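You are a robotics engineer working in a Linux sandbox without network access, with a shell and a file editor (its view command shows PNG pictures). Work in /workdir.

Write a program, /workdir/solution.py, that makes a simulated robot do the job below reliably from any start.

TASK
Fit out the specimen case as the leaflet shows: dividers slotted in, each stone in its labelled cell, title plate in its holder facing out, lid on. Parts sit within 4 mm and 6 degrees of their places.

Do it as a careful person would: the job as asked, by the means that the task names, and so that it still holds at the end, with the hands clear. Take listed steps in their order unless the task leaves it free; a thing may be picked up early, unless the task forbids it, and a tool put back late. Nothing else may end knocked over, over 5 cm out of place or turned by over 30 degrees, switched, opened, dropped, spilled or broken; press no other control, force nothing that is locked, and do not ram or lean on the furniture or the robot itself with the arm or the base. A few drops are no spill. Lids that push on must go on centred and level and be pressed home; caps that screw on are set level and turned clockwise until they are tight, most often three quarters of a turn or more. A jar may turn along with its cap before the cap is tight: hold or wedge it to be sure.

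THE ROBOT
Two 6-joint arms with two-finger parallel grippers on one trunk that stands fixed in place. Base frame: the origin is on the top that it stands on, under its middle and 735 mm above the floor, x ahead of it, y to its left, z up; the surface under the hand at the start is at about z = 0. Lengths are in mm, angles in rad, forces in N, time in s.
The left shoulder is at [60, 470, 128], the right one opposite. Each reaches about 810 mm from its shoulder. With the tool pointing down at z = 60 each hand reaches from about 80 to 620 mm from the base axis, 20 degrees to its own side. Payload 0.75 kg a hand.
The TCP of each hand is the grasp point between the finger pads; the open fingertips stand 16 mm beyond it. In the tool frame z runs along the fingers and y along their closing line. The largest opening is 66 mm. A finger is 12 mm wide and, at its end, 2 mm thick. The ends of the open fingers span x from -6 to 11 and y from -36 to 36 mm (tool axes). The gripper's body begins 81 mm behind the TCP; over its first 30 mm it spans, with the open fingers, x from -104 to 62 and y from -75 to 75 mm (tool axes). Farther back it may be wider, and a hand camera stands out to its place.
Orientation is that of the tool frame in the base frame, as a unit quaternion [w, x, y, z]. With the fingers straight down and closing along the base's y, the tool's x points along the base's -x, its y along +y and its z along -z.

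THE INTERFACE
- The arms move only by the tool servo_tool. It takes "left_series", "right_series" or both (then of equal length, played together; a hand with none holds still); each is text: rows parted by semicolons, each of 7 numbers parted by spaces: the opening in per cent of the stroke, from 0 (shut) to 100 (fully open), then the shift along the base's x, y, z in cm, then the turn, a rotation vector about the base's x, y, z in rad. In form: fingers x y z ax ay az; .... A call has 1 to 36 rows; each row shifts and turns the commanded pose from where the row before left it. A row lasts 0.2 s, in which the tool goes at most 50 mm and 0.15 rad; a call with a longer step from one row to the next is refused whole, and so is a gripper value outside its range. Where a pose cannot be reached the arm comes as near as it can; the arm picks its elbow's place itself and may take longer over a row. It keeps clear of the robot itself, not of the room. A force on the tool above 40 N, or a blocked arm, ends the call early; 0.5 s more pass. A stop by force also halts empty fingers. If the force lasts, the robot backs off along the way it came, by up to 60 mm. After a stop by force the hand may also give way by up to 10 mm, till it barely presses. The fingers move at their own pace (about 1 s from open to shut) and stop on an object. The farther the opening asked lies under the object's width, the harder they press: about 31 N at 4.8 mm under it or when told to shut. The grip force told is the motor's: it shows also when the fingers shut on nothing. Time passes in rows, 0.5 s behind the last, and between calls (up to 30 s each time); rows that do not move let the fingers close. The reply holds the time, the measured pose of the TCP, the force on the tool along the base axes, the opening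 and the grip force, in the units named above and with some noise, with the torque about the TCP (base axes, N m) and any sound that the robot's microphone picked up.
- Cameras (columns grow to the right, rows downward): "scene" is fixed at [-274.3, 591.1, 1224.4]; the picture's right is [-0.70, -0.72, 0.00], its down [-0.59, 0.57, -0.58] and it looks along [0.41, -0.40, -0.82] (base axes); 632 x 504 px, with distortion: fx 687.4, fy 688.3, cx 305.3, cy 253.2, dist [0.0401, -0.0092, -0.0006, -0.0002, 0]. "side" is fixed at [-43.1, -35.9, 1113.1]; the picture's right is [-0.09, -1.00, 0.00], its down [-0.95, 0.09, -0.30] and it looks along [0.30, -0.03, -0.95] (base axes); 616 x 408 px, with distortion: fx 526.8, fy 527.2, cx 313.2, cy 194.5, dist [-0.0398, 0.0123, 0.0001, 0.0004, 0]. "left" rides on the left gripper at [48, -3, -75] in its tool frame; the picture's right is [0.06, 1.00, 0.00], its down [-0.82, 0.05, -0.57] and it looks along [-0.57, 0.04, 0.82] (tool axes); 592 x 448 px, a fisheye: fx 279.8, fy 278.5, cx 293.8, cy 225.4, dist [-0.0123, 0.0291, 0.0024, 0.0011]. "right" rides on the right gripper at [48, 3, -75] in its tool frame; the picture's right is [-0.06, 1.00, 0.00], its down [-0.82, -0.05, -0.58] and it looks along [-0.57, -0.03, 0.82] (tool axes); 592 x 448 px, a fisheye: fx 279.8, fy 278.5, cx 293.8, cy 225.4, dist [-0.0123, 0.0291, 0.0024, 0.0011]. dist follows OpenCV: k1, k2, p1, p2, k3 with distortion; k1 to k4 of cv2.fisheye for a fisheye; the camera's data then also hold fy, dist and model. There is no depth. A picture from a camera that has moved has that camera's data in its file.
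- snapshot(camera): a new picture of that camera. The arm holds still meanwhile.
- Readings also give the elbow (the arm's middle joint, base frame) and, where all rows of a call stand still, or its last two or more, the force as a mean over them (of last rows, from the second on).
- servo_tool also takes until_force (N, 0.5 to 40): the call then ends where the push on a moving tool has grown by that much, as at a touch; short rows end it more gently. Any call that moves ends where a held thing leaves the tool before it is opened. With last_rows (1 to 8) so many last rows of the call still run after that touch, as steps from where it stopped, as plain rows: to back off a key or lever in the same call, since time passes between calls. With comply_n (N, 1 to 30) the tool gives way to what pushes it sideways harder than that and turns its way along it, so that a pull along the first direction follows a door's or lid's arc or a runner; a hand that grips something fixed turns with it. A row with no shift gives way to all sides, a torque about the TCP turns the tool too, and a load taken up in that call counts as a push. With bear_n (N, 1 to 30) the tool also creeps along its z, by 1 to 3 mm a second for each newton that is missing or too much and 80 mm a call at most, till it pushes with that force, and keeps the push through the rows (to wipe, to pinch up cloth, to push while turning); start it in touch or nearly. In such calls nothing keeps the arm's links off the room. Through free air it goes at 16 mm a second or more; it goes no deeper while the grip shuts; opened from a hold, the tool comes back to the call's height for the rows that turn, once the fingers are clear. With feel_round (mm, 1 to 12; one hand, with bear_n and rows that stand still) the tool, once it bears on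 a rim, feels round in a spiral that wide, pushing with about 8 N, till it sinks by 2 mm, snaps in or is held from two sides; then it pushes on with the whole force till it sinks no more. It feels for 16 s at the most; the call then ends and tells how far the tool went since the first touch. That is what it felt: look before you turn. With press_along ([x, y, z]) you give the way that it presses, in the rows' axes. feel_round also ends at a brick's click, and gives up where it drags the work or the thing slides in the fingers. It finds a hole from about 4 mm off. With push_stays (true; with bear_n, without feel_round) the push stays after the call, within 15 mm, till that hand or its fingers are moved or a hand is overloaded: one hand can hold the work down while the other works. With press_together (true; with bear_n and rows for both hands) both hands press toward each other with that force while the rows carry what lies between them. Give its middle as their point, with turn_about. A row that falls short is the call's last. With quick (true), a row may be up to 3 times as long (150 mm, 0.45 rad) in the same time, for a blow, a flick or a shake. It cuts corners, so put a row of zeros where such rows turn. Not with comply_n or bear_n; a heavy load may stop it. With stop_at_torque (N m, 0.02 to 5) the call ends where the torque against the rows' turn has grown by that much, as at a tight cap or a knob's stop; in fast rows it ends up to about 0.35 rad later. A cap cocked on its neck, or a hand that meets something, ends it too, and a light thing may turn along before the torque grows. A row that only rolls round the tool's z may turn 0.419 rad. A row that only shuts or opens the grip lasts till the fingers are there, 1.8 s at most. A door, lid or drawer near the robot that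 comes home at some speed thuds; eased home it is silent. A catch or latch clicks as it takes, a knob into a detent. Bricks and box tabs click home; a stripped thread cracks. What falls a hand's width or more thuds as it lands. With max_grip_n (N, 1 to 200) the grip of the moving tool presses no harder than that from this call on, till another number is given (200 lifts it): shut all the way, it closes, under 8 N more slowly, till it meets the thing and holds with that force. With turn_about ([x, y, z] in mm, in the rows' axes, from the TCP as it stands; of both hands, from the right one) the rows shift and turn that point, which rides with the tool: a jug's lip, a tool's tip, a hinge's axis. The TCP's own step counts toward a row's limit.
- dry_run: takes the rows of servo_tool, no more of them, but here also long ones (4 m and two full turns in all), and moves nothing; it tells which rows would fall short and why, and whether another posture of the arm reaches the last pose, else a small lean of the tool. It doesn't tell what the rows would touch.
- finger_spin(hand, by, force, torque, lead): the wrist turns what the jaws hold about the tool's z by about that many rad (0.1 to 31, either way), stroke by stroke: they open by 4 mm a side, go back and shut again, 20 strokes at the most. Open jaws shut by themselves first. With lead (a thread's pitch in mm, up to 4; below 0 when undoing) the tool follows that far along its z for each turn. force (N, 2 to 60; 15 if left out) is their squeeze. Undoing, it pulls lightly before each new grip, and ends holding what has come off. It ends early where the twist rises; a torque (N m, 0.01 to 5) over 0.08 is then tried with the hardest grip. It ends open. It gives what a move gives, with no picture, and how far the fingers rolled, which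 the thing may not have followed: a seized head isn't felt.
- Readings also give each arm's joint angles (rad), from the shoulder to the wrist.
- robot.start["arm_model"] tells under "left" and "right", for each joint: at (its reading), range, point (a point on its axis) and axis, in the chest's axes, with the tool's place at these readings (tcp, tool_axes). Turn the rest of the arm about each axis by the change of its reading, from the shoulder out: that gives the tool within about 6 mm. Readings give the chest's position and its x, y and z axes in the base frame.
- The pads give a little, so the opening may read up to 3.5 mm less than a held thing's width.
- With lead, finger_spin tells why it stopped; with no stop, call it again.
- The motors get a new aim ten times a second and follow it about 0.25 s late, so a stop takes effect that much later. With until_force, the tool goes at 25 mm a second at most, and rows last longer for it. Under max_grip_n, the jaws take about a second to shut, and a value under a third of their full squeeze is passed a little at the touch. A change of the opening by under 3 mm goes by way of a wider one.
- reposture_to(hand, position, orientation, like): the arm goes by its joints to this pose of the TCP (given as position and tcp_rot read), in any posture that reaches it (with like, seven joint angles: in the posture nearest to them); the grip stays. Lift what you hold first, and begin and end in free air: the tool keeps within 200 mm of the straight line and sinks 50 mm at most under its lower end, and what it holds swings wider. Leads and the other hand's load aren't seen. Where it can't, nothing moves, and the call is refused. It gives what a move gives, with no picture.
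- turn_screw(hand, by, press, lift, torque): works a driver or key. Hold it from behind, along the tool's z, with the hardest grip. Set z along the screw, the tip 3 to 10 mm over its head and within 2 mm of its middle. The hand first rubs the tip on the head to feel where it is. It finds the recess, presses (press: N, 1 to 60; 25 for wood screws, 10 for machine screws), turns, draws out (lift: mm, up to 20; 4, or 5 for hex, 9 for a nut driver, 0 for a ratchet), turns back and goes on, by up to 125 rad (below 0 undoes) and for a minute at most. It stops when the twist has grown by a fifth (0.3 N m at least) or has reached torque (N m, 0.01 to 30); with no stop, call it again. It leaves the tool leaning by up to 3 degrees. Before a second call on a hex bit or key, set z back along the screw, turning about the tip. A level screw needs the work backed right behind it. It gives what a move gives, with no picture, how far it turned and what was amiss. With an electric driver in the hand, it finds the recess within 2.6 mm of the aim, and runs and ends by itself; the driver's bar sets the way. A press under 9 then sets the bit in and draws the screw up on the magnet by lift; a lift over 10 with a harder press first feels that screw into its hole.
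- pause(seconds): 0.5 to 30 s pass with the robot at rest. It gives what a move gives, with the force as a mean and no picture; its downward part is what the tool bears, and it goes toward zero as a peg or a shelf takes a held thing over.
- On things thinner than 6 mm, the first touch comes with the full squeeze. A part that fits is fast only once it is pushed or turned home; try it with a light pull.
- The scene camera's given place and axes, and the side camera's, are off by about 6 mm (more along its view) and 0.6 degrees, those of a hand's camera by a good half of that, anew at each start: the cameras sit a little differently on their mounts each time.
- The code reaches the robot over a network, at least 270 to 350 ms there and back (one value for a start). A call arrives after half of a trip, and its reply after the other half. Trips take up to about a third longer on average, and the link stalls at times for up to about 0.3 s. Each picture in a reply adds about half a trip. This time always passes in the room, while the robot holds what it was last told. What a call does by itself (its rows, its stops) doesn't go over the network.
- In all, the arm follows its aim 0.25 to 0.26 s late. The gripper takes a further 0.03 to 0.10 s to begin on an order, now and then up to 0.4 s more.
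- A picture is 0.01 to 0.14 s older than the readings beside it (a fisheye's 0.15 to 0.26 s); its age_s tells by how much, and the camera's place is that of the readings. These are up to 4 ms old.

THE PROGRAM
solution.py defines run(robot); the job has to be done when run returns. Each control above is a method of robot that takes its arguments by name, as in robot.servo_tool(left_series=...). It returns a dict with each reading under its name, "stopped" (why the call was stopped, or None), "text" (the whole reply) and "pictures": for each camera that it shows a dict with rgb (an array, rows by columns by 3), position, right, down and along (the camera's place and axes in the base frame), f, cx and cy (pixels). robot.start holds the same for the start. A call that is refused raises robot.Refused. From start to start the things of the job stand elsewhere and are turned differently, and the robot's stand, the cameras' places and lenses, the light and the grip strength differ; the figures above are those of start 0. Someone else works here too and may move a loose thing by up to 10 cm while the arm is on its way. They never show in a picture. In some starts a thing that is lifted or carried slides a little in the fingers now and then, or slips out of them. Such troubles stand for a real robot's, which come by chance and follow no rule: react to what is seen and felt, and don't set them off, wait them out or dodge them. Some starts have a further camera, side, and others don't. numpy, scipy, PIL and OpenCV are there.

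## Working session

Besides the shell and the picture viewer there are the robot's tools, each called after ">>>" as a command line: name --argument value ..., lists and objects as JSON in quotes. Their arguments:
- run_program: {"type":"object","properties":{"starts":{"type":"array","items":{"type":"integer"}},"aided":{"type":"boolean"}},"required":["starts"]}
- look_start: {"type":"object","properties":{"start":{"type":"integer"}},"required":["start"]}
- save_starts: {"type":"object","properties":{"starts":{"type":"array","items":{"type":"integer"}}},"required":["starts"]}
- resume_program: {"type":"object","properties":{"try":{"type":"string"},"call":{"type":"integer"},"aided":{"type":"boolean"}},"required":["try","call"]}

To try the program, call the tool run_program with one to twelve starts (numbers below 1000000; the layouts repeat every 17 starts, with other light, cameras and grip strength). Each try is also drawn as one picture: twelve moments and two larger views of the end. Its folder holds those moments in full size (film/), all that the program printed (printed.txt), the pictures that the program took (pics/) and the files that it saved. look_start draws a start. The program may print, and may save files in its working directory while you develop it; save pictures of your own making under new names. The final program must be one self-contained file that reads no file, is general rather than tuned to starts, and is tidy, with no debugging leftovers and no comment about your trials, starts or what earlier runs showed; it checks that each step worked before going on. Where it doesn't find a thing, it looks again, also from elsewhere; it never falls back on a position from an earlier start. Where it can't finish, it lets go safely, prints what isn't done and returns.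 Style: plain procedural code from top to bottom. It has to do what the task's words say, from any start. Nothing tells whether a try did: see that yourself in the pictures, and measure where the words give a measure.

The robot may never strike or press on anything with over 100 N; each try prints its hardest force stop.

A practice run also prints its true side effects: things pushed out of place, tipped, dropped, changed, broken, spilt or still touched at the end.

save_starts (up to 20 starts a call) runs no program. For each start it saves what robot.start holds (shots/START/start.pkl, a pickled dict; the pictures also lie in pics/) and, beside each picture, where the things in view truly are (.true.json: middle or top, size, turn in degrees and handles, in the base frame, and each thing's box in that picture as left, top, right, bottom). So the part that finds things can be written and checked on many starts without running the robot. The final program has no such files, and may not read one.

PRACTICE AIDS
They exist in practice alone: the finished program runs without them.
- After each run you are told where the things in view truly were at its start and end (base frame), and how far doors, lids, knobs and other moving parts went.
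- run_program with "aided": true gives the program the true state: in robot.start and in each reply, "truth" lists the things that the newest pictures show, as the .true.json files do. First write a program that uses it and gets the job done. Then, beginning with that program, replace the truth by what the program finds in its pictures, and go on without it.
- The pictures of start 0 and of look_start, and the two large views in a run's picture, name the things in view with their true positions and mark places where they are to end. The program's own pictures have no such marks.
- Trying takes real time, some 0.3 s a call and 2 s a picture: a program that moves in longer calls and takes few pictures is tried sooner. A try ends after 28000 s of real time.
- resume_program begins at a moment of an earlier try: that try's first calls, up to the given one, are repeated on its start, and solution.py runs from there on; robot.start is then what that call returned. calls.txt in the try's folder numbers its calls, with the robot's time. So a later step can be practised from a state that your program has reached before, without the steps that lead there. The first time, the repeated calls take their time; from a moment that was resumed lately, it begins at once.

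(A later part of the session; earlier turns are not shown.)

```bash
cd /workdir; cat parts/70_search.py parts/75_stones.py parts/80_locate.py
```

```text
# --------------------------------------------------------------------------
# Searching for things by their outlines
# --------------------------------------------------------------------------

TABLE_MIDDLE, TABLE_SIZE = (380, 0), (768, 1344)


def nearness(shot, points):
    """The weight of a picture for some points: the more squarely it looks down on them, the more."""
    rays = camera_pose(shot)[:3, 3] - points
    return np.float32(np.maximum(rays[..., 2], 0) / length(rays)) ** 5


def footprint(pose, boxes, points, margin):
    """Which points lie over some boxes, seen from above."""
    corners = np.vstack([part[:3] + (part[3:] + 0.1) * grid(*[(-1, 1)] * 3) for part in boxes])
    outline = cv2.convexHull(np.float32(apply(pose, corners)[:, :2]))[:, 0]
    inside = np.ones(points.shape[:-1], bool)
    for corner, side in zip(outline, np.roll(outline, -1, axis=0) - outline):
        inside[inside] = (points[inside][:, :2] - corner) @ (side[::-1] * [1, -1]) < margin * length(side)
    return inside


def covered(points, names, margin):
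    """Which points lie over one of these things or over a foot of the robot."""
    places = [(things[name]['pose'], things[name]['shape']['boxes']) for name in names]
    places += [(np.eye(4), np.array(foot)) for foot in (FIXTURES, *STANDS.values())]
    return np.any([footprint(*place, points, margin) for place in places], axis=0)


def plan_edges(shots, frame, size):
    """The edges in a level plane that the pictures agree on, as vectors of twice their angle."""
    points = plan_points(frame, size, 8)
    total, weight = 0, 0.1
    for shot in shots:
        image, valid = plan_view(shot, frame, size, 1.0)
        image = np.log(cv2.GaussianBlur(image, (0, 0), 0.7) + 10)
        dx, dy = (cv2.Sobel(image, -1, order, 1 - order, scale=0.125) for order in (1, 0))
        vectors = cv2.merge([cv2.transform(part, np.ones((1, 3))) for part in (dy * dy - dx * dx, -2 * dx * dy)])
        share = cv2.resize(nearness(shot, points), size) * valid
        vectors *= (share / (cv2.magnitude(*cv2.split(vectors)) + 0.04 ** 2))[..., None]
        total, weight = total + vectors, weight + share
    total = total / weight[..., None]
    return total - cv2.blur(total, (21, 21))


def search(shape, lie, shots, middle, size, avoid):
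    """Likely poses of a shape that lies like this, but is shifted and turned on the table."""
    middles, halves = apply(lie, shape['edges'][:, :3]), shape['edges'][:, 3:6] @ lie[:3, :3].T
    levels, counts = np.unique(middles[:, 2].round(1), return_counts=True)
    level = levels[counts > len(middles) / 10].max()
    top = np.flatnonzero(np.abs(middles[:, 2] - level) < 0.1)
    top = top[::1 + len(top) // 70]
    frame = shift(*middle, level)
    vectors = cv2.GaussianBlur(plan_edges(shots, frame, size), (0, 0), 1.0)
    vectors = cv2.resize(vectors, None, fx=0.5, fy=0.5, interpolation=cv2.INTER_AREA)
    points = plan_points(frame, size, 2)
    vectors[covered(points, avoid, 6)] = 0
    reach = int(length(middles[top, :2]).max() / 2) + 2
    across, diagonal = (np.pad(layer, reach) for layer in cv2.split(vectors))
    rows, columns = vectors.shape[:2]
    directions = (2 * np.arctan2(halves[top, 1], halves[top, 0]) + 1).round(3) % 6.283 - 1
    best, best_angle = np.zeros((2, rows, columns), np.float32)
    for angle in np.arange(-np.pi / 2, np.pi / 2, max(1.6 / reach, 0.015)):
        score = np.zeros((rows, columns), np.float32)
        steps = np.rint(apply(turn('z', angle), middles[top]) / 2).astype(int) + reach
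        for direction in np.unique(directions.round(2)):
            doubled = direction + 2 * angle
            layer = cv2.addWeighted(across, np.cos(doubled), diagonal, np.sin(doubled), 0)
            for x, y, _ in steps[directions.round(2) == direction]:
                score += layer[y:y + rows, x:x + columns]
        best_angle[score > best] = angle
        np.maximum(best, score, out=best)
    poses = []
    for _ in range(12):
        column, row = cv2.minMaxLoc(best)[3]
        poses.append(shift(*points[row, column, :2]) @ turn('z', best_angle[row, column]) @ lie)
        core = np.percentile(middles[top, :2], (15, 85), axis=0).T
        best[footprint(poses[-1] @ inverse(lie), [box(*core, (0, 0))], points, 8)
             & (np.abs(np.sin(best_angle - best_angle[row, column])) < 0.3)] = 0
    return poses


def best_views(shots, shape, pose, count):
    """The pictures that show a shape best."""
    points = apply(pose, shape['edges'][::3, :3])

    def worth(shot):
        local = apply(inverse(camera_pose(shot)), points)
        seen = sample(open_view(shot), project(shot, local)[None], cv2.INTER_NEAREST)[0]
        return (seen / length(local)).sum()

    return sorted(shots, key=worth, reverse=True)[:count]


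# --------------------------------------------------------------------------
# Finding the stones and telling them apart
# --------------------------------------------------------------------------

TONE_MIX = np.float32([[1, -1, 0], [0, -1, 1], [1 / 3, 1 / 3, 1 / 3]])
MAT_TINT, WOOD_TINT = np.array([-0.17, 0.03]), np.array([0.14, -0.2])


# In the order of the cells: length, width and height; redness, blueness and lightness; and how
# much those three vary with the light.
STONES = {
    'amethyst': ((37, 31, 27), (0.42, 0.93, -0.25), (0.08, 0.12, 0.2)),
    'pyrite': ((29, 26, 25), (0.06, -0.68, 0.45), (0.09, 0.4, 0.45)),
    'malachite': ((39, 30, 21), (-0.94, -0.41, -0.18), (0.14, 0.08, 0.2)),
    'quartz crystal': ((41, 24, 20), (-0.02, 0.07, 0.66), (0.05, 0.06, 0.22)),
    'jasper': ((36, 30, 23), (1.05, -0.15, -0.38), (0.14, 0.08, 0.2)),
    'ammonite': ((39, 37, 16), (0.23, -0.25, 0.07), (0.06, 0.07, 0.2)),
    'sodalite': ((36, 31, 25), (-0.36, 0.7, -0.06), (0.09, 0.12, 0.2)),
    'sulphur': ((35, 31, 26), (0.04, -0.96, 0.38), (0.05, 0.16, 0.22)),
    'obsidian': ((36, 28, 22), (-0.02, 0.11, -0.94), (0.06, 0.07, 0.3)),
    'rose quartz': ((35, 30, 25), (0.18, 0.14, 0.59), (0.07, 0.06, 0.2)),
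    'sea urchin': ((38, 36, 22), (-0.04, 0.06, 0.47), (0.05, 0.06, 0.2)),
    'carnelian': ((38, 27, 21), (0.51, -0.86, 0.03), (0.11, 0.12, 0.2))}


def tones(shot, frame, size, scale):
    """A plan view in logarithms of redness, blueness and lightness; the card counts as white."""
    image, valid = plan_view(shot, frame, size, scale)
    return cv2.transform(np.log(image + 8), TONE_MIX) - arms[shot['hand']]['white'], valid


def learn_white(shots, card):
    for hand in HANDS:
        arms[hand]['white'] = np.float32(0)
        views = [tones(shot, card, (120, 180), 3) for shot in shots if shot['hand'] == hand]
        arms[hand]['white'] = np.median(np.vstack([view[valid] for view, valid in views]),
                                        axis=0) * np.float32([1, 1, 0])


def is_ground(view):
    return np.minimum(length(view[..., :2] - MAT_TINT), length(view[..., :2] - WOOD_TINT)) < 0.14


def stone_spots(shots, middle, size, avoid, height=15):
    """Places, best first, where something of a stone's size stands out from the table or the mat."""
    frame = shift(*middle, height)
    points = plan_points(frame, size, 4)
    free = ~covered(points, avoid, 5)
    angles = np.arange(12) * np.pi / 6
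    steps = np.rint(np.c_[np.cos(angles), np.sin(angles)] * 7).astype(int)
    total, weight = 0, 0.1
    for shot in shots:
        view, valid = tones(shot, frame, size, 2)
        view = cv2.resize(view, points.shape[1::-1], interpolation=cv2.INTER_AREA)
        view = cv2.GaussianBlur(view, (0, 0), 0.9)
        share = nearness(shot, points)
        valid = valid[::2, ::2] & free & (share > 0.02)
        valid[valid] = ~hidden(camera_pose(shot)[:3, 3], points[valid], set(things) - set(avoid))
        valid = cv2.erode(np.uint8(valid), np.ones((3, 3))) > 0
        known = np.array([np.roll(valid, step, (0, 1)) for step in steps])
        ground = np.array([np.roll(is_ground(view), step, (0, 1)) for step in steps]) & known
        contrasts = [length((view - np.roll(view, step, (0, 1))) * np.float32([1, 1, 0.5])) for step in steps]
        contrast = np.sort(np.where(known, contrasts, 9), axis=0)[1]
        share *= valid & (known.sum(axis=0) > 6)
        total = total + share * contrast / (contrast + 0.15) * np.minimum(ground.sum(axis=0) / 6, 1)
        weight = weight + share
    score = cv2.GaussianBlur(total / weight, (0, 0), 1.3)
    spots = []
    while score.max() > 0.17 and len(spots) < 50:
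        spots.append(points[np.unravel_index(score.argmax(), score.shape)])
        score[length(points - spots[-1]) < 30] = 0
    return spots


def best_ring(scores):
    """For each ray (row), the step (column) at which a smooth closed line gains the most."""
    rays, steps = scores.shape
    bend = 0.035 * np.subtract.outer(np.arange(steps), np.arange(steps)) ** 2
    total, sources = np.zeros(steps), []
    for row in np.tile(scores, (2, 1)):
        sources.append((total - bend).argmax(axis=1))
        total = (total - bend).max(axis=1) + row
    line = [total.argmax()]
    for source in sources[:0:-1]:
        line.append(source[line[-1]])
    return np.roll(line[::-1][rays // 2:rays // 2 + rays], rays // 2)


def stone_outline(shot, middle):
    """Trace the stone that lies about here: its middle, its widths, its colours; or None."""
    angles, radii = np.arange(48) * np.pi / 24, np.arange(0, 32, 0.5)
    rays = np.c_[np.cos(angles), np.sin(angles)]
    for _ in range(3):
        view, valid = tones(shot, shift(*middle), (66, 66), 0.5)
        pixels = 65.5 + 2 * rays[:, None] * radii[:, None]
        polar, valid = sample(cv2.GaussianBlur(view, (0, 0), 1.2), pixels), sample(np.uint8(valid), pixels, 0) > 0
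        if valid[:, :40].mean() < 0.97:
            return None
        ground = polar[:, -10:].mean(axis=1)
        change = polar - ground[:, None]
        unlike = (length(change[..., :2]) / 0.12) ** 2 + (change[..., 2] / np.where(change[..., 2] > 0, 0.2, 0.45)) ** 2
        unlike = cv2.blur(np.float32(unlike / (unlike + 1)), (7, 1))
        edge = length(np.gradient(polar, axis=1) * [1, 1, 0.6]) ** 2
        edge = edge / (edge + 0.025 ** 2)
        scores = edge + np.roll(unlike, 4, axis=1) - np.roll(unlike, -5, axis=1)
        line = 14 + best_ring(scores[:, 14:54])
        hull = cv2.convexHull(np.float32(rays * radii[line, None]))
        moments = cv2.moments(hull)
        offset = np.array([moments['m10'], moments['m01'], 0]) / moments['m00']
        middle = middle + offset
        if length(offset) < 1.5:
            break
    inside = polar[(radii < 0.8 * radii[line, None]) & (radii > 2)]
    on_wood = ground[:, 0] - ground[:, 1] > 0.07
    return {'middle': middle, 'widths': np.ptp(hull[:, 0] @ rays[:24].T, axis=0), 'hull': hull[:, 0] - offset[:2],
            'near': nearness(shot, middle), 'eye': camera_pose(shot)[:3, 3],
            'closed': np.sort(scores[np.arange(48), line])[:32].mean(),
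            'tone': np.median(inside, axis=0) - (0, 0, np.median(ground[:, 2] - 0.3 * on_wood)),
            'spread': np.std(inside, axis=0), 'ground': is_ground(ground).mean()}


def mismatch(name, outline):
    """How unlike a traced outline is to the named stone."""
    size, tone, variation = STONES[name]
    blur = 2.0 + 6 * (1 - outline['near'])
    misses = np.r_[(outline['tone'] - tone) / variation,
                   (outline['widths'].max() - size[0]) / (1.5 * blur),
                   (outline['widths'].min() - size[1]) / blur]
    return (3 * np.log1p(misses ** 2 / 5).sum() + np.log(np.divide(variation, (0.07, 0.1, 0.2))).sum() / 2
            + 12 * max(1.1 - outline['closed'], 0))


def support_height(points):
    return np.select([footprint(things[name]['pose'], things[name]['shape']['boxes'], points, 0)
                      for name in ('case', 'mat')], [CARD_HEIGHT, MAT_TOP], 0)


def note_stone(name, outline):
    """Enter a stone among the things; its frame's y runs the way in which it is narrowest."""
    widths, height = outline['widths'], STONES[name][0][2]
    narrowest = widths.argmin()
    widths = np.roll(widths, -narrowest)
    middle, eye = outline['middle'], outline['eye']
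    level = support_height(middle + grid((-7, 0, 7), (-7, 0, 7), [0])).mean() + height / 2
    middle = eye + (middle - eye) * (level - eye[2]) / (middle[2] - eye[2])
    shape = make_shape([(0, 0, 0, widths[12] / 2 - 1, widths[0] / 2 - 1, height / 2)])
    things[name] = {'shape': shape, 'widths': widths,
                    'pose': shift(*middle) @ turn('z', narrowest * np.pi / 24 - np.pi / 2)}
    doubted.discard(name)


def stone_costs(names, seen):
    """The mismatch of each name with a stone's outlines; the clearer views count for more."""
    return np.average([[mismatch(name, outline) for name in names] for outline in seen], axis=0,
                      weights=[outline['near'] / length(outline['eye'] - outline['middle']) ** 3
                               for outline in seen])


def find_stones(names, shots, middle=TABLE_MIDDLE, size=TABLE_SIZE):
    """Share out the names among the stones that the pictures show and that have none yet."""
    avoid = [name for name in things if name not in (*names, *doubted, 'mat')]
    sightings = []
    for spot in stone_spots(shots, middle, size, avoid):
        views = [shot for shot in sorted(shots, key=lambda shot: -nearness(shot, spot))[:8]
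                 if nearness(shot, spot) > 0.1
                 and not hidden(camera_pose(shot)[:3, 3], spot[None], names)[0]]
        seen = list(itertools.islice(filter(None, (stone_outline(shot, spot) for shot in views)), 3))
        if not seen or any(length(seen[0]['middle'] - other[0]['middle']) < 18 for other in sightings):
            continue
        best, second = np.sort(stone_costs(STONES, seen))[:2]
        if best < 9 and (best > 4 or second < best + 4 or seen[0]['near'] < 0.5):
            spot = seen[0]['middle']
            with contextlib.suppress(Trouble):
                shot = look(nearest_hand(spot), spot, spot + (0, 0, 200), names)
                seen = [*filter(None, [stone_outline(shot, spot)]), *seen]
        if best < 9:
            sightings.append(seen)
    costs = np.full((len(names), len(sightings) + len(names)), 8.0)
    for column, seen in enumerate(sightings):
        costs[:, column] = stone_costs(names, seen)
    for row, column in zip(*linear_sum_assignment(costs)):
        if column < len(sightings):
            note_stone(names[row], sightings[column][0])
            print('   %s %.1f next %.1f/%.1f' % (names[row], costs[row, column], np.sort(np.delete(costs[row], column))[0], np.sort(np.delete(costs[:, column], row), axis=0)[:1].sum()), things[names[row]]['pose'][:3, 3].round())


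# --------------------------------------------------------------------------
# Knowing where everything is
# --------------------------------------------------------------------------

LONG_DIVIDERS = ('first long divider', 'second long divider')
SHORT_DIVIDERS = ('first short divider', 'second short divider', 'third short divider')
DIVIDERS = LONG_DIVIDERS + SHORT_DIVIDERS
SHAPES = {'case': CASE, 'mat': MAT, 'leaflet': LEAFLET, 'lid': LID,
          **dict.fromkeys(LONG_DIVIDERS, LONG_DIVIDER), **dict.fromkeys(SHORT_DIVIDERS, SHORT_DIVIDER),
          'title plate': PLATE}
HALF_TURN = turn('z', np.pi)


def note(name, pose):
    """Enter where a part is; what sits in the case goes along with it."""
    things.setdefault(name, {'shape': SHAPES[name]})['pose'] = pose
    doubted.discard(name)
    for thing in things.values():
        if name == 'case' and 'seat' in thing:
            thing['pose'] = pose @ thing['seat']


def lies(name):
    """The ways in which a part may lie on the table, the likeliest first."""
    boxes = SHAPES[name]['boxes']
    foot = (boxes[:, 5] - boxes[:, 2]).max()
    if name in ('mat', 'leaflet'):
        return [shift(z=foot)]
    return [shift(z=MAT_TOP + foot), shift(z=foot)]


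def find_part(name, shots, middle=TABLE_MIDDLE, size=TABLE_SIZE):
    shape = SHAPES[name]
    avoid = [other for other, thing in things.items() if other not in (name, *doubted)
             and (other != 'mat' or name == 'leaflet') and 'seat' not in thing]
    skip = [other for other in things if other not in avoid]
    spread = (3, 12, 0.5, 0.1, 1, 1) if name == 'leaflet' else (3, 2, 1.5, 0.5, 0.7, 1)
    for lie in lies(name):
        poses = search(shape, lie, shots, middle, size, avoid)
        if name in ('case', 'leaflet'):
            poses += [pose @ HALF_TURN for pose in poses]
        pose, quality = max((fit(shape, pose, best_views(shots, shape, pose, 4), spread, skip)
                             for pose in poses), key=lambda found: found[1])
        print('   find', name, round(quality, 2), pose[:3, 3].round(), round(np.degrees(heading(pose))))
        if quality > 0.56:
            return note(name, pose)


def find(names, shots, *region):
    for name in names:
        if name in SHAPES:
            find_part(name, shots, *region)
    if stones := [name for name in names if name in STONES]:
        find_stones(stones, shots, *region)


def is_known(name):
    return name in things and name not in doubted


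def find_again(name):
    """Look round the place where a thing was last seen, then over the whole table."""
    if name in things:
        middle = np.r_[things[name]['pose'][:2, 3], 25]
        hand = nearest_hand(middle)
        shots = [look(hand, middle + (*aside, 0), middle + (*aside, 270) + (-40, 0, 0), things)
                 for aside in ((0, 60), (0, -60), (-70, 0))]
        find([name], shots, middle[:2], (480, 480))
    for height in (300, 350):
        if not is_known(name):
            find([name], [shot for hand in free_hands() for shot in survey(hand, height)])
    if not is_known(name):
        raise Trouble(f'the {name} is nowhere to be seen')


def confirm(name, shot):
    """Make a thing's place exact from a close picture, in which it has to show where expected."""
    thing = things[name]
    if name in STONES:
        outline = stone_outline(shot, thing['pose'][:3, 3])
        print('   confirm', name, outline and round(mismatch(name, outline), 1))
        if outline and mismatch(name, outline) < 7:
            return note_stone(name, outline)
    else:
        pose, spread = thing['pose'], (2, 2, 1.5, 0.3, 0.4, 0.7)
        if name == 'case':
            pose = shift(*pose[:2, 3], CARD_HEIGHT) @ turn('z', heading(pose))
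        pose, quality = fit(thing['shape'], pose, [shot], spread, [name])
        print('   confirm', name, round(quality, 2), (gap(thing['pose'], pose) * [1, 1, 1, 57, 57, 57]).round(1))
        if quality > 0.45:
            return note(name, pose)
    doubted.add(name)
    raise Trouble(f'the {name} is not where it was')


def explore():
    """Look over the table, learn the arms' errors and find the things of the job."""
    # Until it has been seen, the space beyond the hands counts as taken.
    things['unseen'] = {'pose': np.eye(4), 'shape': make_shape(
        box((495, 700), (-260, 260), (0, 310)), screens=[])}
    shots = [shot for hand in HANDS for shot in survey(hand, 320)]
    card_shots = []
    card = calibrate(shots, card_shots)
    learn_white(card_shots, card)
    unseen = things.pop('unseen')
    note('case', card @ shift(-RING_OFFSET))
    find_part('mat', shots)
    if not is_known('mat'):
        raise Trouble('the mat was not found')
    find_part('leaflet', shots, things['mat']['pose'][:2, 3] + (270, 0), (304, 800))
    find(['lid', *DIVIDERS, 'title plate'], shots)
    find(STONES, shots + card_shots)
    if not is_known('leaflet'):
        things['unseen'] = unseen
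```

```bash
cd /workdir; cat parts/85_plan.py parts/90_steps.py parts/95_run.py
```

```text
# --------------------------------------------------------------------------
# Choosing hands, grasps and ways to put things in
# --------------------------------------------------------------------------

FINGERTIPS = shift(-3, 0, -16)      # the TCP, seen from the middle of the fingertips
PLATE_LEAN = np.radians(8)
PASSING_COST = 4.0


def grasp_poses(places, bearings, tilts):
    """Tool poses with the fingertips at these places, turned about the plumb and tilted."""
    return np.array([shift(*place) @ turn('z', bearing) @ turn('y', tilt) @ POINTING_DOWN @ FINGERTIPS
                     for place, bearing, tilt in zip(places, bearings, tilts)])


def grasps(name):
    """The TCP's poses on a thing, the cost of each, and the thing's width."""
    half = things[name]['shape']['boxes'][0, 3:]
    if name in STONES:
        widths = things[name]['widths']
        step, tilt, up = grid(range(0, 48, 3), (0, -0.2, 0.2, -0.4, 0.4), (0, 3.5, 7)).T
        places = np.outer(up - 0.56 * half[2], (0, 0, 1))
        cost = (widths[step.astype(int) % 24] - widths[0]) / 2.5 + 2 * np.abs(tilt) + up ** 2 / 8
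        return grasp_poses(places, step * np.pi / 24, tilt), cost, widths[0]
    if name == 'lid':
        bearing, tilt = grid(np.radians(range(0, 360, 15)), np.radians(range(-40, 41, 8))).T
        places = apply(np.eye(4), np.c_[-9 * np.sin(tilt) * np.cos(bearing),
                                        -9 * np.sin(tilt) * np.sin(bearing), 16 - 9 * np.cos(tilt)])
        return grasp_poses(places, bearing, tilt), 3 * np.abs(tilt), 18.5
    if name == 'title plate':
        along, bearing, tilt = grid([0], (0, np.pi), np.radians(range(-20, 21, 10))).T
        places = np.c_[along, 0 * along, 0 * along + half[2] - 7]
    else:
        offsets = [offset for offset in np.arange(-93, 94, 31) if abs(offset) < half[0] - 25]
        along, bearing, tilt = grid(offsets, (0, np.pi), np.radians(range(-40, 41, 10))).T
        places = np.c_[along, 0 * along, 0 * along + half[2] - 16]
    return grasp_poses(places, bearing, tilt), np.abs(along) / 70 + 2 * np.abs(tilt), 4


def seat(name):
    """Where a thing belongs, in the frame of the case."""
    if name in STONES:
        return shift(*CELLS[list(STONES).index(name)] + (RING_OFFSET / 2, 0, STONES[name][0][2] / 2))
    if name in LONG_DIVIDERS:
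        return shift(PITCH * (0.5 - LONG_DIVIDERS.index(name)), 0, 13) @ turn('z', np.pi / 2)
    if name in SHORT_DIVIDERS:
        return shift(0, PITCH * (1 - SHORT_DIVIDERS.index(name)), 13)
    if name == 'lid':
        return shift(z=RIM_HEIGHT)
    return shift(-104.7, 0, 11.5) @ turn('z', -np.pi / 2)


def releases(name):
    """The poses, in the frame of the case, at which a thing may be let go, and their costs."""
    if name in STONES:
        drop, bearing = grid((1, 4, 7, 10, 13, 16), np.arange(16) * np.pi / 8).T
        return np.array([shift(z=up) for up in drop]) @ seat(name) @ turn('z', bearing), drop / 4
    if name == 'title plate':
        foot = seat(name) @ shift(0, 0.5, 0.5)
        return (foot @ turn('x', PLATE_LEAN) @ shift(z=15.5))[None], np.zeros(1)
    return np.array([seat(name), seat(name) @ HALF_TURN]), np.zeros(2)


def awkwardness(hand, tools, opening, name):
    """For each pose of the TCP, how hard it is to come down to; infinite where that can't be."""
    flat = tools.reshape(-1, 4, 4)
    joints = joints_for(hand, flat)
    margin = np.minimum(joint_margin(joints), joint_margin(joints_for(hand, shift(z=65) @ flat)))
    balls = hand_balls(opening)
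    balls[balls[:, 3] > 0, 3] += 4
    cost = np.full(len(flat), np.inf)
    reachable = np.flatnonzero(margin > 0.02)
    for first in range(0, len(reachable), 200):
        some = reachable[first:first + 200]
        room = clearance(hand, joints[some], balls, [name], floor=-2, other_arm=False)
        cost[some] = np.where(room > 0.3, 0.2 / (margin[some] + 0.05) + 3 / (np.abs(room) + 0.7), np.inf)
    return (cost + 0.1 * np.abs(joints[:, 5] - arms[hand]['joints'][5])).reshape(tools.shape[:-2])


def release_costs(hand, name, holds, width):
    """For each grasp and each way to let the thing go, the cost."""
    poses, costs = releases(name)
    tools = things['case']['pose'] @ poses @ holds[:, None]
    return awkwardness(hand, tools, width + (2.5 if name == 'title plate' else 5), name) + costs


def meeting(name, giver, given, given_costs):
    """The best way to pass a strip from hand to hand: cost, both grasps, and its pose meanwhile."""
    taker = OTHER[giver]
    taken, taken_costs, width = grasps(name)
    taken_costs = taken_costs + release_costs(taker, name, taken, width).min(axis=1)
    given, given_costs = given[np.isfinite(given_costs)], given_costs[np.isfinite(given_costs)]
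    taken, taken_costs = taken[np.isfinite(taken_costs)], taken_costs[np.isfinite(taken_costs)]
    if not len(given) or not len(taken):
        return None
    balls = hand_balls(width + 20)
    givers = np.array([apply(tool, balls[:, :3]) for tool in given])
    apart = np.array([ball_distance(givers, balls[:, 3], apply(tool, balls[:, :3]), balls[:, 3])
                      for tool in taken]).T
    x, y, z, bearing, roll = grid((230, 300, 370), (-70, 0, 70), (120, 170), np.radians(range(0, 360, 20)),
                                  np.radians((0, -45, 45))).T
    poses = np.array([shift(*place) for place in zip(x, y, z)]) @ turn('z', bearing) @ turn('x', roll)
    margins = [joint_margin(joints_for(hand, poses[:, None] @ holds))
               for hand, holds in ((giver, given), (taker, taken))]
    strain = [np.where(margin > 0.12, 0.2 / (np.abs(margin) + 0.05), np.inf) for margin in margins]
    first, second = np.nonzero(apart > 14)
    cost = (strain[0][:, first] + strain[1][:, second] + np.abs(roll)[:, None]
            + given_costs[first] + taken_costs[second] + 10 / apart[first, second])
    for index in np.argsort(cost, axis=None)[:300]:
        place, pair = np.unravel_index(index, cost.shape)
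        if not np.isfinite(cost[place, pair]):
            break
        holds = {giver: given[first[pair]], taker: taken[second[pair]]}
        joints = {hand: joints_for(hand, poses[place] @ holds[hand]) for hand in HANDS}
        (mine, radii), (theirs, _) = (arm_balls(hand, joints[hand], balls) for hand in HANDS)
        if ball_distance(mine, radii, theirs[0], radii)[0] > 14 and all(
                clearance(hand, joints[hand], balls, [name], other_arm=False)[0] > 25 for hand in HANDS):
            return cost[place, pair], holds[giver], holds[taker], poses[place]
    return None


def choose_grasp(name, hands):
    """The hand that is to pick a thing up, its grasp, its opening, and whether it passes it on."""
    holds, costs, width = grasps(name)
    options = []
    for extra, opening in ((0, width + 20), (1, width + 9)):
        picks = {hand: extra + costs + awkwardness(hand, things[name]['pose'] @ holds, opening, name)
                 for hand in hands}
        for hand, pick in picks.items():
            usable = np.argsort(pick)[:min(np.isfinite(pick).sum(), 32 if name in STONES else 999)]
            if len(usable):
                total = pick[usable] + release_costs(hand, name, holds[usable], width).min(axis=1)
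                options.append((total.min(), hand, holds[usable[total.argmin()]], opening, False))
        for hand, pick in picks.items():
            if min((option[0] for option in options), default=0) <= pick.min() + PASSING_COST:
                continue
            if name in STONES:
                options.append((pick.min() + PASSING_COST + 4, hand, holds[pick.argmin()], opening, True))
            elif name in DIVIDERS and (way := meeting(name, hand, holds, pick)):
                options.append((way[0] + PASSING_COST, hand, way[1], opening, True))
        options = [option for option in options if np.isfinite(option[0])]
        if options:
            print('   options', [(round(float(o[0]), 1), o[1], o[4]) for o in options])
            return min(options, key=lambda option: option[0])[1:]
    raise Trouble(f'no hand can bring the {name} to its place')


def free_spot(hand, name):
    """A pose on the table or the mat at which one hand can leave a stone for the other."""
    places = grid(range(110, 330, 15), range(-150, 151, 15), [0])
    levels = np.array([support_height(places + (x, y, 0)) for x, y in grid((-30, 30), (-30, 30))])
    others = [other for other in things if other not in (name, 'mat')]
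    usable = (np.ptp(levels, axis=0) == 0) & ~covered(places, others, 45)
    places = (places + np.outer(levels[0] + STONES[name][0][2] / 2 + 1, (0, 0, 1)))[usable]
    places = places[np.argsort(length(places - SHOULDER[OTHER[hand]][:3, 3] * 0.1 - (200, 0, 0)))[:12]]
    poses = np.array([shift(*place) @ turn('z', angle) for place in places
                      for angle in np.arange(12) * np.pi / 6]).reshape(-1, 4, 4)
    opening = things[name]['widths'][0] + 20
    cost = awkwardness(hand, poses @ inverse(arms[hand]['in_hand']), opening, name)
    cost += awkwardness(OTHER[hand], poses[:, None] @ grasp_poses([(0, 0, -5)] * 2, (0, np.pi), (0, 0)),
                        opening, name).min(axis=1)
    if not np.isfinite(cost).any():
        raise Trouble(f'there is no room to pass the {name} on')
    return poses[cost.argmin()]


# --------------------------------------------------------------------------
# Taking hold, passing on and letting go
# --------------------------------------------------------------------------

STRIPS = (*DIVIDERS, 'title plate')


def go(hand, goal, step=14, within=None):
    """Slide the TCP to a pose; with within, correct it until it is that near."""
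    if slide(hand, goal, step):
        raise Trouble(f'the {hand} hand met something on its way')
    if within:
        settle(hand, goal, within)


def carry(hand, pose, step=14, within=None):
    """Slide the thing in a hand to a pose."""
    go(hand, pose @ inverse(arms[hand]['in_hand']), step, within)


def hover(hand, tool):
    travel(hand, joints_for(hand, hover_pose(hand, tool)))


def take_hold(hand, name, width):
    """Close the fingers on a thing, which they draw to their middle."""
    arm = arms[hand]
    set_opening(hand, 0)
    print('   grip', hand, name, round(width, 1), arm['width'])
    if not 0.5 * width - 2 < arm['width'] < 1.3 * width + 3:
        doubted.add(name)
        set_opening(hand, max(arm['width'], width) + 9)
        raise Trouble(f'the fingers did not close on the {name}')
    in_hand = inverse(tool_pose(hand)) @ things[name]['pose']
    if name in STRIPS:
        across = in_hand[:3, 1] * np.sign(in_hand[1, 1])
        in_hand[:3, :3] = to_pose(np.r_[0, 0, 0, np.cross(across, (0, 1, 0))])[:3, :3] @ in_hand[:3, :3]
        in_hand[1, 3] = -(in_hand[::2, 3] @ in_hand[::2, 1]) * in_hand[1, 1]
    else:
        in_hand[1, 3] = 0
    things[name].pop('seat', None)
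    arm.update(held=name, in_hand=in_hand, grip=arm['width'])


def let_go(hand, gap_width):
    arms[hand]['held'] = None
    set_opening(hand, arms[hand]['grip'] + gap_width)


def pick_up(name):
    """Pick a thing up after a close look. Tells the hand, and whether it is to pass the thing on."""
    hand, hold, opening, passing = choose_grasp(name, HANDS)
    for _ in range(3):
        arms[hand]['opening'] = opening
        hover(hand, things[name]['pose'] @ hold)
        before = things[name]['pose']
        confirm(name, photograph(hand))
        if length(gap(before, things[name]['pose'])[:3]) < 10:
            break
    if name in STONES:
        _, hold, arms[hand]['opening'], passing = choose_grasp(name, [hand])
    goal = things[name]['pose'] @ hold
    if length(gap(tool_pose(hand), goal)[3:]) > 0.1:
        hover(hand, goal)
    go(hand, goal, within=1.3)
    take_hold(hand, name, grasps(name)[2])
    rise(hand)
    return hand, passing


def hand_over(giver):
    """Pass a strip to the other hand in the air."""
    name, taker = arms[giver]['held'], OTHER[giver]
    way = meeting(name, giver, inverse(arms[giver]['in_hand'])[None], np.zeros(1))
    if way is None:
        raise Trouble(f'the {name} cannot be passed on')
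    _, given, taken, pose = way
    travel(giver, joints_for(giver, pose @ given))
    width = grasps(name)[2]
    arms[taker]['opening'] = width + 20
    travel(taker, joints_for(taker, things[name]['pose'] @ taken @ shift(z=-50)))
    sight_held(giver, photograph(taker), (4, 1.5, 3, 1, 2, 0.7))
    go(taker, things[name]['pose'] @ taken, within=1.0)
    take_hold(taker, name, width)
    let_go(giver, 20)
    go(giver, tool_pose(giver) @ shift(z=-50))


def set_aside(hand):
    """Leave a stone where the other hand can fetch it."""
    pose = free_spot(hand, arms[hand]['held'])
    hover(hand, pose @ inverse(arms[hand]['in_hand']))
    carry(hand, pose)
    let_go(hand, 16)
    rise(hand)


# --------------------------------------------------------------------------
# Putting things into the case
# --------------------------------------------------------------------------

def in_case(pose, up=0.0):
    return things['case']['pose'] @ shift(z=up) @ pose


def offset_from(pose, name):
    """How far a thing is from a pose given in the case's frame, along the case's axes."""
    return gap(pose, inverse(things['case']['pose']) @ things[name]['pose'])


def aligned(shot):
    """The picture, with its camera moved so that the case shows exactly where it is known to be."""
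    open_view(shot)
    pose, quality = fit(CASE, things['case']['pose'], [shot], (2, 2, 1.5, 0.3, 0.3, 0.5), ['case'])
    print('   aligned', round(quality, 2), (gap(things['case']['pose'], pose) * [1, 1, 1, 57, 57, 57]).round(1))
    if quality < 0.42:
        doubted.add('case')
        raise Trouble('the case is not where it was')
    return shot | {'correction': things['case']['pose'] @ inverse(pose)}


def sight_held(hand, shot, spread):
    """Learn from a picture how a thing sits in the hand."""
    arm = arms[hand]
    thing = things[arm['held']]
    pose, quality = fit(thing['shape'], thing['pose'], [shot], spread, [arm['held']])
    print('   held by', hand, 'seen by', shot['hand'], round(quality, 2), (gap(np.eye(4), inverse(thing['pose']) @ pose) * [1, 1, 1, 57, 57, 57]).round(1))
    if quality < 0.4:
        raise Trouble(f'the {arm["held"]} is not seen well in the hand')
    thing['pose'], arm['in_hand'] = pose, inverse(tool_pose(hand)) @ pose


def side_view(hand, name, pose):
    """Let a hand photograph the face of a strip at this pose, from the side that suits the hand."""
    half = things[name]['shape']['boxes'][0, 3:]
    points = apply(pose, grid(np.linspace(-1, 1, 7) * half[0], [0], [half[2]]))
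    eyes = [pose[:3, 3] + side * pose[:3, 1] * (90 + half[0] / 2) + (0, 0, 90 + half[0] / 2) for side in (-1, 1)]
    if name == 'title plate':
        return look(hand, points, eyes[0], [name])
    return look(hand, points, min(eyes, key=lambda eye: length(eye - SHOULDER[hand][:3, 3])), [name])


def end_heights(name, pose):
    """How far the two ends of a strip are above those of a pose in the case."""
    ends = [(end * things[name]['shape']['boxes'][0, 3], 0, 0) for end in (-1, 1)]
    return apply(inverse(things['case']['pose']) @ things[name]['pose'], ends)[:, 2] - apply(pose, ends)[:, 2]


def insert_divider(hand, name, release, shot):
    observer = OTHER[hand]
    sight_held(hand, shot, (0, 0.7, 0, 0, 0, 0.6))
    sight_held(hand, aligned(side_view(observer, name, in_case(release, 35))), (5, 0, 4, 0, 3, 0))
    carry(hand, in_case(release, RIM_HEIGHT + 2), within=0.7)
    print('   at 44', (offset_from(release, name) * [1, 1, 1, 57, 57, 57]).round(1))
    for up in (24, 0):
        carry(hand, in_case(release, up), step=6)
        print('   at', up, (offset_from(release, name) * [1, 1, 1, 57, 57, 57]).round(1))
        sight_held(hand, aligned(photograph(observer)), (2, 0, 3, 0, 2, 0))
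        print('   ends', end_heights(name, release).round(1))
        if end_heights(name, release).max() > up + 4:
            raise Trouble(f'the {name} does not go into its slots')
    let_go(hand, 14)
    rise(hand)
    return aligned(photograph(observer))


def insert_stone(hand, name, release, shot):
    carry(hand, in_case(release, 28), within=1.2)
    carry(hand, in_case(release), step=8)
    print('   at', (offset_from(release, name) * [1, 1, 1, 57, 57, 57]).round(1), release[2, 3] - seat(name)[2, 3])
    let_go(hand, 8)
    rise(hand)
    return photograph(hand)


def insert_plate(hand, name, release, shot):
    observer = OTHER[hand]
    sight_held(hand, shot, (2, 0.5, 0, 0, 0, 0.6))
    sight_held(hand, aligned(side_view(observer, name, in_case(release, 10))), (1, 0, 3, 1, 3, 0))
    carry(hand, in_case(shift(-3) @ release, 10), within=0.6)
    print('   at 10', (offset_from(release, name) * [1, 1, 1, 57, 57, 57]).round(1))
    carry(hand, in_case(shift(1) @ release, 8), within=0.6)
    print('   at 8', (offset_from(release, name) * [1, 1, 1, 57, 57, 57]).round(1))
    photograph(hand), photograph(observer)
    carry(hand, in_case(shift(1) @ release), step=3)
    print('   at 0', (offset_from(release, name) * [1, 1, 1, 57, 57, 57]).round(1))
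    sight_held(hand, aligned(photograph(observer)), (1, 1, 2, 2, 3, 1))
    print('   seen', (offset_from(release, name) * [1, 1, 1, 57, 57, 57]).round(1))
    let_go(hand, 5)
    go(hand, shift(z=20) @ tool_pose(hand) @ shift(z=-10))
    rise(hand)
    return aligned(photograph(observer))


def insert_lid(hand, name, release, shot):
    sight_held(hand, shot, (1.5, 1.5, 1.5, 1, 1, 1))
    carry(hand, in_case(release, 11), within=0.7)
    print('   at 11', (offset_from(release, name) * [1, 1, 1, 57, 57, 57]).round(1))
    carry(hand, in_case(release, -3), step=4)
    print('   at -3', (offset_from(release, name) * [1, 1, 1, 57, 57, 57]).round(1))
    let_go(hand, 20)
    go(hand, shift(z=50) @ tool_pose(hand))
    return photograph(hand)


def check_seat(name, shot):
    """See whether a thing that was let go sits in its place."""
    thing = things[name]
    if shot['correction'][0, 3] == 0:
        confirm('case', shot)
    if name in STONES:
        outline = stone_outline(shot, in_case(seat(name))[:3, 3])
        print('   seat', outline and (round(mismatch(name, outline), 1), round(outline['closed'], 2), (outline['middle'] - in_case(seat(name))[:3, 3]).round(1)))
        thing['seat'] = seat(name)
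    else:
        place = min((seat(name), seat(name) @ HALF_TURN), key=lambda pose: length(offset_from(pose, name)[3:]))
        thing['pose'], quality = fit(thing['shape'], in_case(place), [shot], (1, 1, 3, 1, 1.5, 0.5), [name])
        print('   seat', round(quality, 2), (offset_from(place, name) * [1, 1, 1, 57, 57, 57]).round(1))
        thing['seat'] = place
    thing['pose'] = in_case(thing['seat'])


def deliver(hand, name):
    """Bring the thing in a hand to its place. Tells whether that hand could reach it."""
    hold = inverse(arms[hand]['in_hand'])
    costs = release_costs(hand, name, hold[None], arms[hand]['grip'] + 2)[0]
    if not np.isfinite(costs).any():
        return False
    release = releases(name)[0][costs.argmin()]
    hover(hand, in_case(release) @ hold)
    shot = photograph(hand)
    confirm('case', shot)
    insert = (insert_stone if name in STONES else insert_divider if name in DIVIDERS
              else insert_lid if name == 'lid' else insert_plate)
    check_seat(name, insert(hand, name, release, shot))
    return True


def advance(name):
    """Do the next thing that it takes to get a thing into its place."""
    for missing in ('case', name):
        if not is_known(missing):
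            find_again(missing)
    hand, passing = next(((hand, False) for hand in HANDS if arms[hand]['held'] == name), None) or pick_up(name)
    if passing or not deliver(hand, name):
        set_aside(hand) if name in STONES else hand_over(hand)


def put_in_place(name):
    for _ in range(6):
        try:
            for hand in HANDS:
                rise(hand)
            advance(name)
        except Trouble as trouble:
            print(f'{name}: {trouble}')
        if 'seat' in things.get(name, {}):
            return True
    return False


# --------------------------------------------------------------------------
# The job
# --------------------------------------------------------------------------

JOBS = (*DIVIDERS, *STONES, 'title plate', 'lid')


def begin(robot):
    session['robot'] = robot
    for hand in HANDS:
        arms[hand] = {'errors': np.zeros(18), 'held': None, 'opening': FULL_OPENING}
    take_readings(robot.start)
    for arm in arms.values():
        arm['aimed'] = arm['joints']
```

```bash
cd /workdir/dev; cat build.py x3.py devlog.py rl.py u.py m1.py s1.py mock.py
```

```text
"""build.py [extra files...] -> ../solution.py from parts (+ dev extras); also lib.py for offline use"""
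import sys,glob
src=''.join(open(f).read() for f in sorted(glob.glob('/workdir/parts/*.py')))
open('/workdir/dev/lib.py','w').write(src)
if sys.argv[1:]!=['lib']:
    open('/workdir/solution.py','w').write(src.rstrip()+'\n'+''.join('\n\n'+open(f).read() for f in sys.argv[1:]))
def run(robot):
    begin(robot)
    explore(); mark('explored')
    for name in JOBS:
        ok = put_in_place(name); mark(name)
        if not ok: break
    for hand in HANDS: rest(hand)
# ---- development wrapper ----
import pickle as _pk, copy as _cp, time as _tm, traceback as _tb
np.set_printoptions(suppress=True, linewidth=200, precision=2)
LOG = dict(calls=[], shots=[], marks=[], notes=[])
class _Proxy:
    def __init__(s, r): s._r = r; s.start = r.start; s.Refused = r.Refused
    def __getattr__(s, n):
        f = getattr(s._r, n)
        def call(**k):
            r = f(**k)
            LOG['calls'].append((n, k, {a: b for a, b in r.items() if a != 'pictures'}))
            if r.get('stopped'): print('   [%d] stopped: %s' % (_n(), r['stopped']))
            t = r.get('text', '')
            for line in t.splitlines():
                if any(w in line.lower() for w in ('reach', 'sound', 'heard', 'thud', 'click')): print('   [%d] %s' % (_n(), line[:200]))
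            return r
        return call
_BASE = [0]
def _n(): return _BASE[0] + len(LOG['calls'])
def _state(): return _cp.deepcopy(dict(arms=arms, doubted=doubted, things={k: {a: b for a, b in v.items() if a != 'shots'} for k, v in things.items()}, session={k: v for k, v in session.items() if k not in ('robot', 'shots')}))
def mark(name): LOG['marks'].append((name, _n(), _state())); print('== [%d] %s  (cpu %.0f)' % (_n(), name, _tm.process_time())); _dump()
def _dump(): _pk.dump(LOG, open('log.pkl', 'wb'))
_photo = photograph
def photograph(hand):
    s = _photo(hand); s['call'] = _n()
    LOG['shots'].append(({k: v for k, v in s.items() if k != 'rgb'}, _state()))
    return s
_run = run
def run(robot):
    LOG['start'] = {a: b for a, b in robot.start.items() if a != 'pictures'}
    try: _run(_Proxy(robot))
    except Exception: print(_tb.format_exc())
    finally: mark('end')
"""offline access to a run's log"""
import pickle,glob,os,copy,time,json,numpy as np,cv2,u,lib
from lib import *
np.set_printoptions(suppress=True,linewidth=220,precision=2)
def rundir(r,s=None): return sorted(glob.glob(f'/workdir/runs/{r:03d}_start{"*" if s is None else s}'))[0]
def runs(*rs): return [d for r in rs for d in sorted(glob.glob(f'/workdir/runs/{r:03d}_start*'),key=lambda d:int(d.split('start')[-1]))]
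def load(d): 
    L=pickle.load(open(d+'/log.pkl','rb'));L['dir']=d;L['files']=sorted((f for f in glob.glob(d+'/pics/*t.png') if not os.path.basename(f).startswith('000_')),key=lambda f:int(os.path.basename(f).split('_')[0]));assert len(L['files'])>=len(L['shots']);return L
def restore(st):
    st=copy.deepcopy(st)
    for k,v in (('arms',arms),('things',things),('session',session)): v.clear();v.update(st[k])
    doubted.clear();doubted.update(st.get('doubted',()))
def getshot(L,i):
    s=dict(L['shots'][i][0]);s.pop('open',None);s.setdefault('correction',np.eye(4));s['rgb']=cv2.imread(L['files'][i])[...,::-1].copy();return s
def shot_at(L,call): return [i for i,(s,_) in enumerate(L['shots']) if s['call']==call][0]
def at(L,name): restore([m for m in L['marks'] if m[0]==name][0][2])
def draw(shot,items,k=1,gam=.7):
    im=(255*(shot['rgb']/255.)**gam).astype(np.uint8)
    if k!=1: im=cv2.resize(im,None,fx=k,fy=k,interpolation=cv2.INTER_CUBIC)
    cam=camera_pose(shot)
    for shape,pose,col in items:
        e=shape['edges'];ok=~behind(apply(inverse(pose),cam[:3,3]),e[:,:3],shape['screens'],.3)
        for a,b in zip(*[(project(shot,apply(inverse(cam)@pose,e[ok,:3]+s*e[ok,3:6]*.7))+.5)*k-.5 for s in (-1,1)]):
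            cv2.line(im,np.int32(a*16).tolist(),np.int32(b*16).tolist(),col,1,cv2.LINE_AA,4)
    return im
def rel(a,b): return gap(np.eye(4),inverse(a)@b)*[1,1,1,57.3,57.3,57.3]
def vec(T): return rel(np.eye(4),T)
import pickle, json, numpy as np, cv2, glob, os
def load(s): return pickle.load(open(f'/workdir/shots/{s}/start.pkl','rb'))
def truth(s):
    out={}
    for f in glob.glob(f'/workdir/shots/{s}/pics/*.true.json'):
        for t in json.load(open(f))['things']:
            out[(t['name'],tuple(t['centre']))]=t
    return list(out.values())
def save(name,rgb,k=1):
    im=np.ascontiguousarray(rgb)
    if k!=1: im=cv2.resize(im,None,fx=k,fy=k,interpolation=cv2.INTER_CUBIC)
    cv2.imwrite('/workdir/v/'+name+'.png',im[...,::-1] if im.ndim==3 else im)
def grid(ims,n):
    h=max(i.shape[0] for i in ims);w=max(i.shape[1] for i in ims)
    rows=(len(ims)+n-1)//n
    o=np.zeros((rows*h,n*w,3),np.uint8)
    for k,i in enumerate(ims):
        if i.ndim==2:i=np.dstack([i]*3)
        o[k//n*h:k//n*h+i.shape[0],k%n*w:k%n*w+i.shape[1]]=i
    return o
from rl import *
from r1 import mkshot
L=load(runs(7)[0]);at(L,'calibrated');things.clear();card=session['card'];case=card@shift(3.1)
S7=[getshot(L,i) for i in range(32)]
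L4=pickle.load(open('../runs/004_start0/log.pkl','rb'))
S=[mkshot(e['c'],e['pic'],e['r']) for e in L4 if e['kind']=='pic']
def tile(x,F,w,h,s=.125,gam=.6,lab=''):
    im,_=plan_view(x,F,(w,h),s);im=(255*(im/255.)**gam).astype(np.uint8);H,W=im.shape[:2]
    for a in range(-200,200,5):
        x=int(W/2+a/s);y=int(H/2+a/s);l=30 if a==0 else 12 if a%10==0 else 6
        cv2.line(im,(x,0),(x,l),(0,255,255));cv2.line(im,(0,y),(l,y),(0,255,255));cv2.line(im,(x,H),(x,H-l),(0,255,255));cv2.line(im,(W,y),(W-l,y),(0,255,255))
    return cv2.putText(im,str(lab),(15,35),0,.7,(255,0,255),2)
FRONT=np.array([[0,0,1,0],[-1,0,0,0],[0,-1,0,0],[0,0,0,1.]])
TOP=np.array([[0,-1,0,0],[-1,0,0,0],[0,0,-1,0],[0,0,0,1.]])
if __name__=='__main__':
    for k in (0,2,3,4,6,25): 
        g=sight_rings(S[k],card);print(k,g and rel(card,g['pose']))
    u.save('a',u.grid([tile(S[k],case@shift(-108,0,20)@FRONT,100,60,lab=k) for k in (4,5)]+[tile(S[k],case@shift(-105,0,30)@TOP,100,40,lab=k) for k in (0,3)],2))
from rl import *
TOP=np.array([[0,-1,0,0],[-1,0,0,0],[0,0,-1,0],[0,0,0,1.]])
def truthof(d): return {t['name']:t for t in u.truth(int(d.split('start')[-1])%17)}
if __name__=='__main__':
  rows={n:[] for n in ('pyrite cube','quartz crystal','fossil ammonite','obsidian stone','rose quartz','sulphur lump')}
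  for d in runs(7):
    L=load(d);at(L,'calibrated');S=[getshot(L,i) for i in range(16)];T=truthof(d)
    for n in rows:
        c=T[n]['centre'];V=[]
        for x in S:
            im,v=plan_view(x,shift(*c)@TOP,(72,72),.75)
            if v[24:72,24:72].all(): V.append((length(camera_pose(x)[:3,3]-c),im))
        V.sort(key=lambda v:v[0]);rows[n]+=[np.uint8(v[1]) for v in (V+[(0,im*0)]*2)[:2]]
  u.save('a',u.grid(sum(rows.values(),[]),18))
"""ideal arms, perfect perception: exercises planning and travel"""
from s1 import *
import sys,io,contextlib,traceback
N=dict(calls=0,rows=0,pics=0);LOOKS=[]
def m_follow(hand,path,boost=1,**o):
    a=arms[hand];a['joints']=a['aimed']=np.array(path[-1]);N['calls']+=1+len(path)//33;N['rows']+=len(path)+3
    if not a['held']: a['width']=a['opening']
    if a['held']: things[a['held']]['pose']=tool_pose(hand)@a['in_hand']
def m_open(hand,o):
    a=arms[hand];a['opening']=min(o,66);N['calls']+=1;a['width']=a['opening'] if o else CUR[0]
def m_photo(hand):
    N['pics']+=1;s=dict(BASE[hand]);s['joints']=arms[hand]['joints'];s['arms']={n:(a['joints'],a['width']) for n,a in arms.items()};return s
def m_fit(shape,pose,shots,spread,skip=(),tries=0):
    t=trace(shots[0],shape,pose,np.full(6,1e-4),skip);n=0 if t is None else len(t['points'])
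    LOOKS.append(('%s:%d'%([k for k,v in (('C',CASE),('L',LID),('P',PLATE),('D',shape)) if v is shape or len(v['edges'])==len(shape['edges'])][0],n)));return pose,.8
def m_outline(shot,m):
    o=dict(closed=1.5,middle=m,eye=camera_pose(shot)[:3,3],near=.9,widths=np.hypot(STONES[CUR[1]][0][0]*np.cos(np.arange(24)*np.pi/24-heading(things[CUR[1]]['pose'])),STONES[CUR[1]][0][1]*np.sin(np.arange(24)*np.pi/24-heading(things[CUR[1]]['pose']))),tone=np.array(STONES[CUR[1]][1]));return o
CUR=[0,None]
lib.follow,lib.set_opening,lib.photograph,lib.fit,lib.stone_outline=m_follow,m_open,m_photo,m_fit,m_outline
L=load(runs(7)[0]);BASE={h:getshot(L,i) for h,i in (('left',0),('right',8))}
def play(T,A,jobs=JOBS,verbose=False):
    things.clear();things.update(T);arms.update(A);doubted.clear()
    for h in HANDS: arms[h]['aimed']=arms[h]['joints']
    for k in N: N[k]=0
    t=time.time()
    for name in jobs:
        if name not in things: continue
        CUR[:]=grasps(name)[2]-1,name;o=io.StringIO();LOOKS.clear();c=N['calls']
        with contextlib.redirect_stdout(o): ok=put_in_place(name)
        bad=[l for l in o.getvalue().splitlines() if not l.startswith(' ')]
        if verbose or bad or not ok or any(int(l[2:])<14 for l in LOOKS): print('  %-21s'%name,ok,N['calls']-c,*LOOKS,*dict.fromkeys(bad))
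        if not ok:
            for a in arms.values(): a['held']=None
            things[name]['seat']=seat(name);things[name]['pose']=in_case(seat(name))
    print('  ',N,round(time.time()-t))
if __name__=='__main__':
  for d in [runs(7)[int(k)] for k in sys.argv[1:]]:
    T,A=pickle.load(open(d+'/things.pkl','rb'));print(d);arms.update(A);things.clear();things.update(T);print([len(varied_views(h,T['case']['pose'],8)) for h in HANDS]);play(T,A,verbose=len(sys.argv)<3)
```

```bash
cd /workdir/dev; python build.py x3.py devlog.py; python -c "import ast;ast.parse(open('../solution.py').read())"
```

```text
(no output)
```

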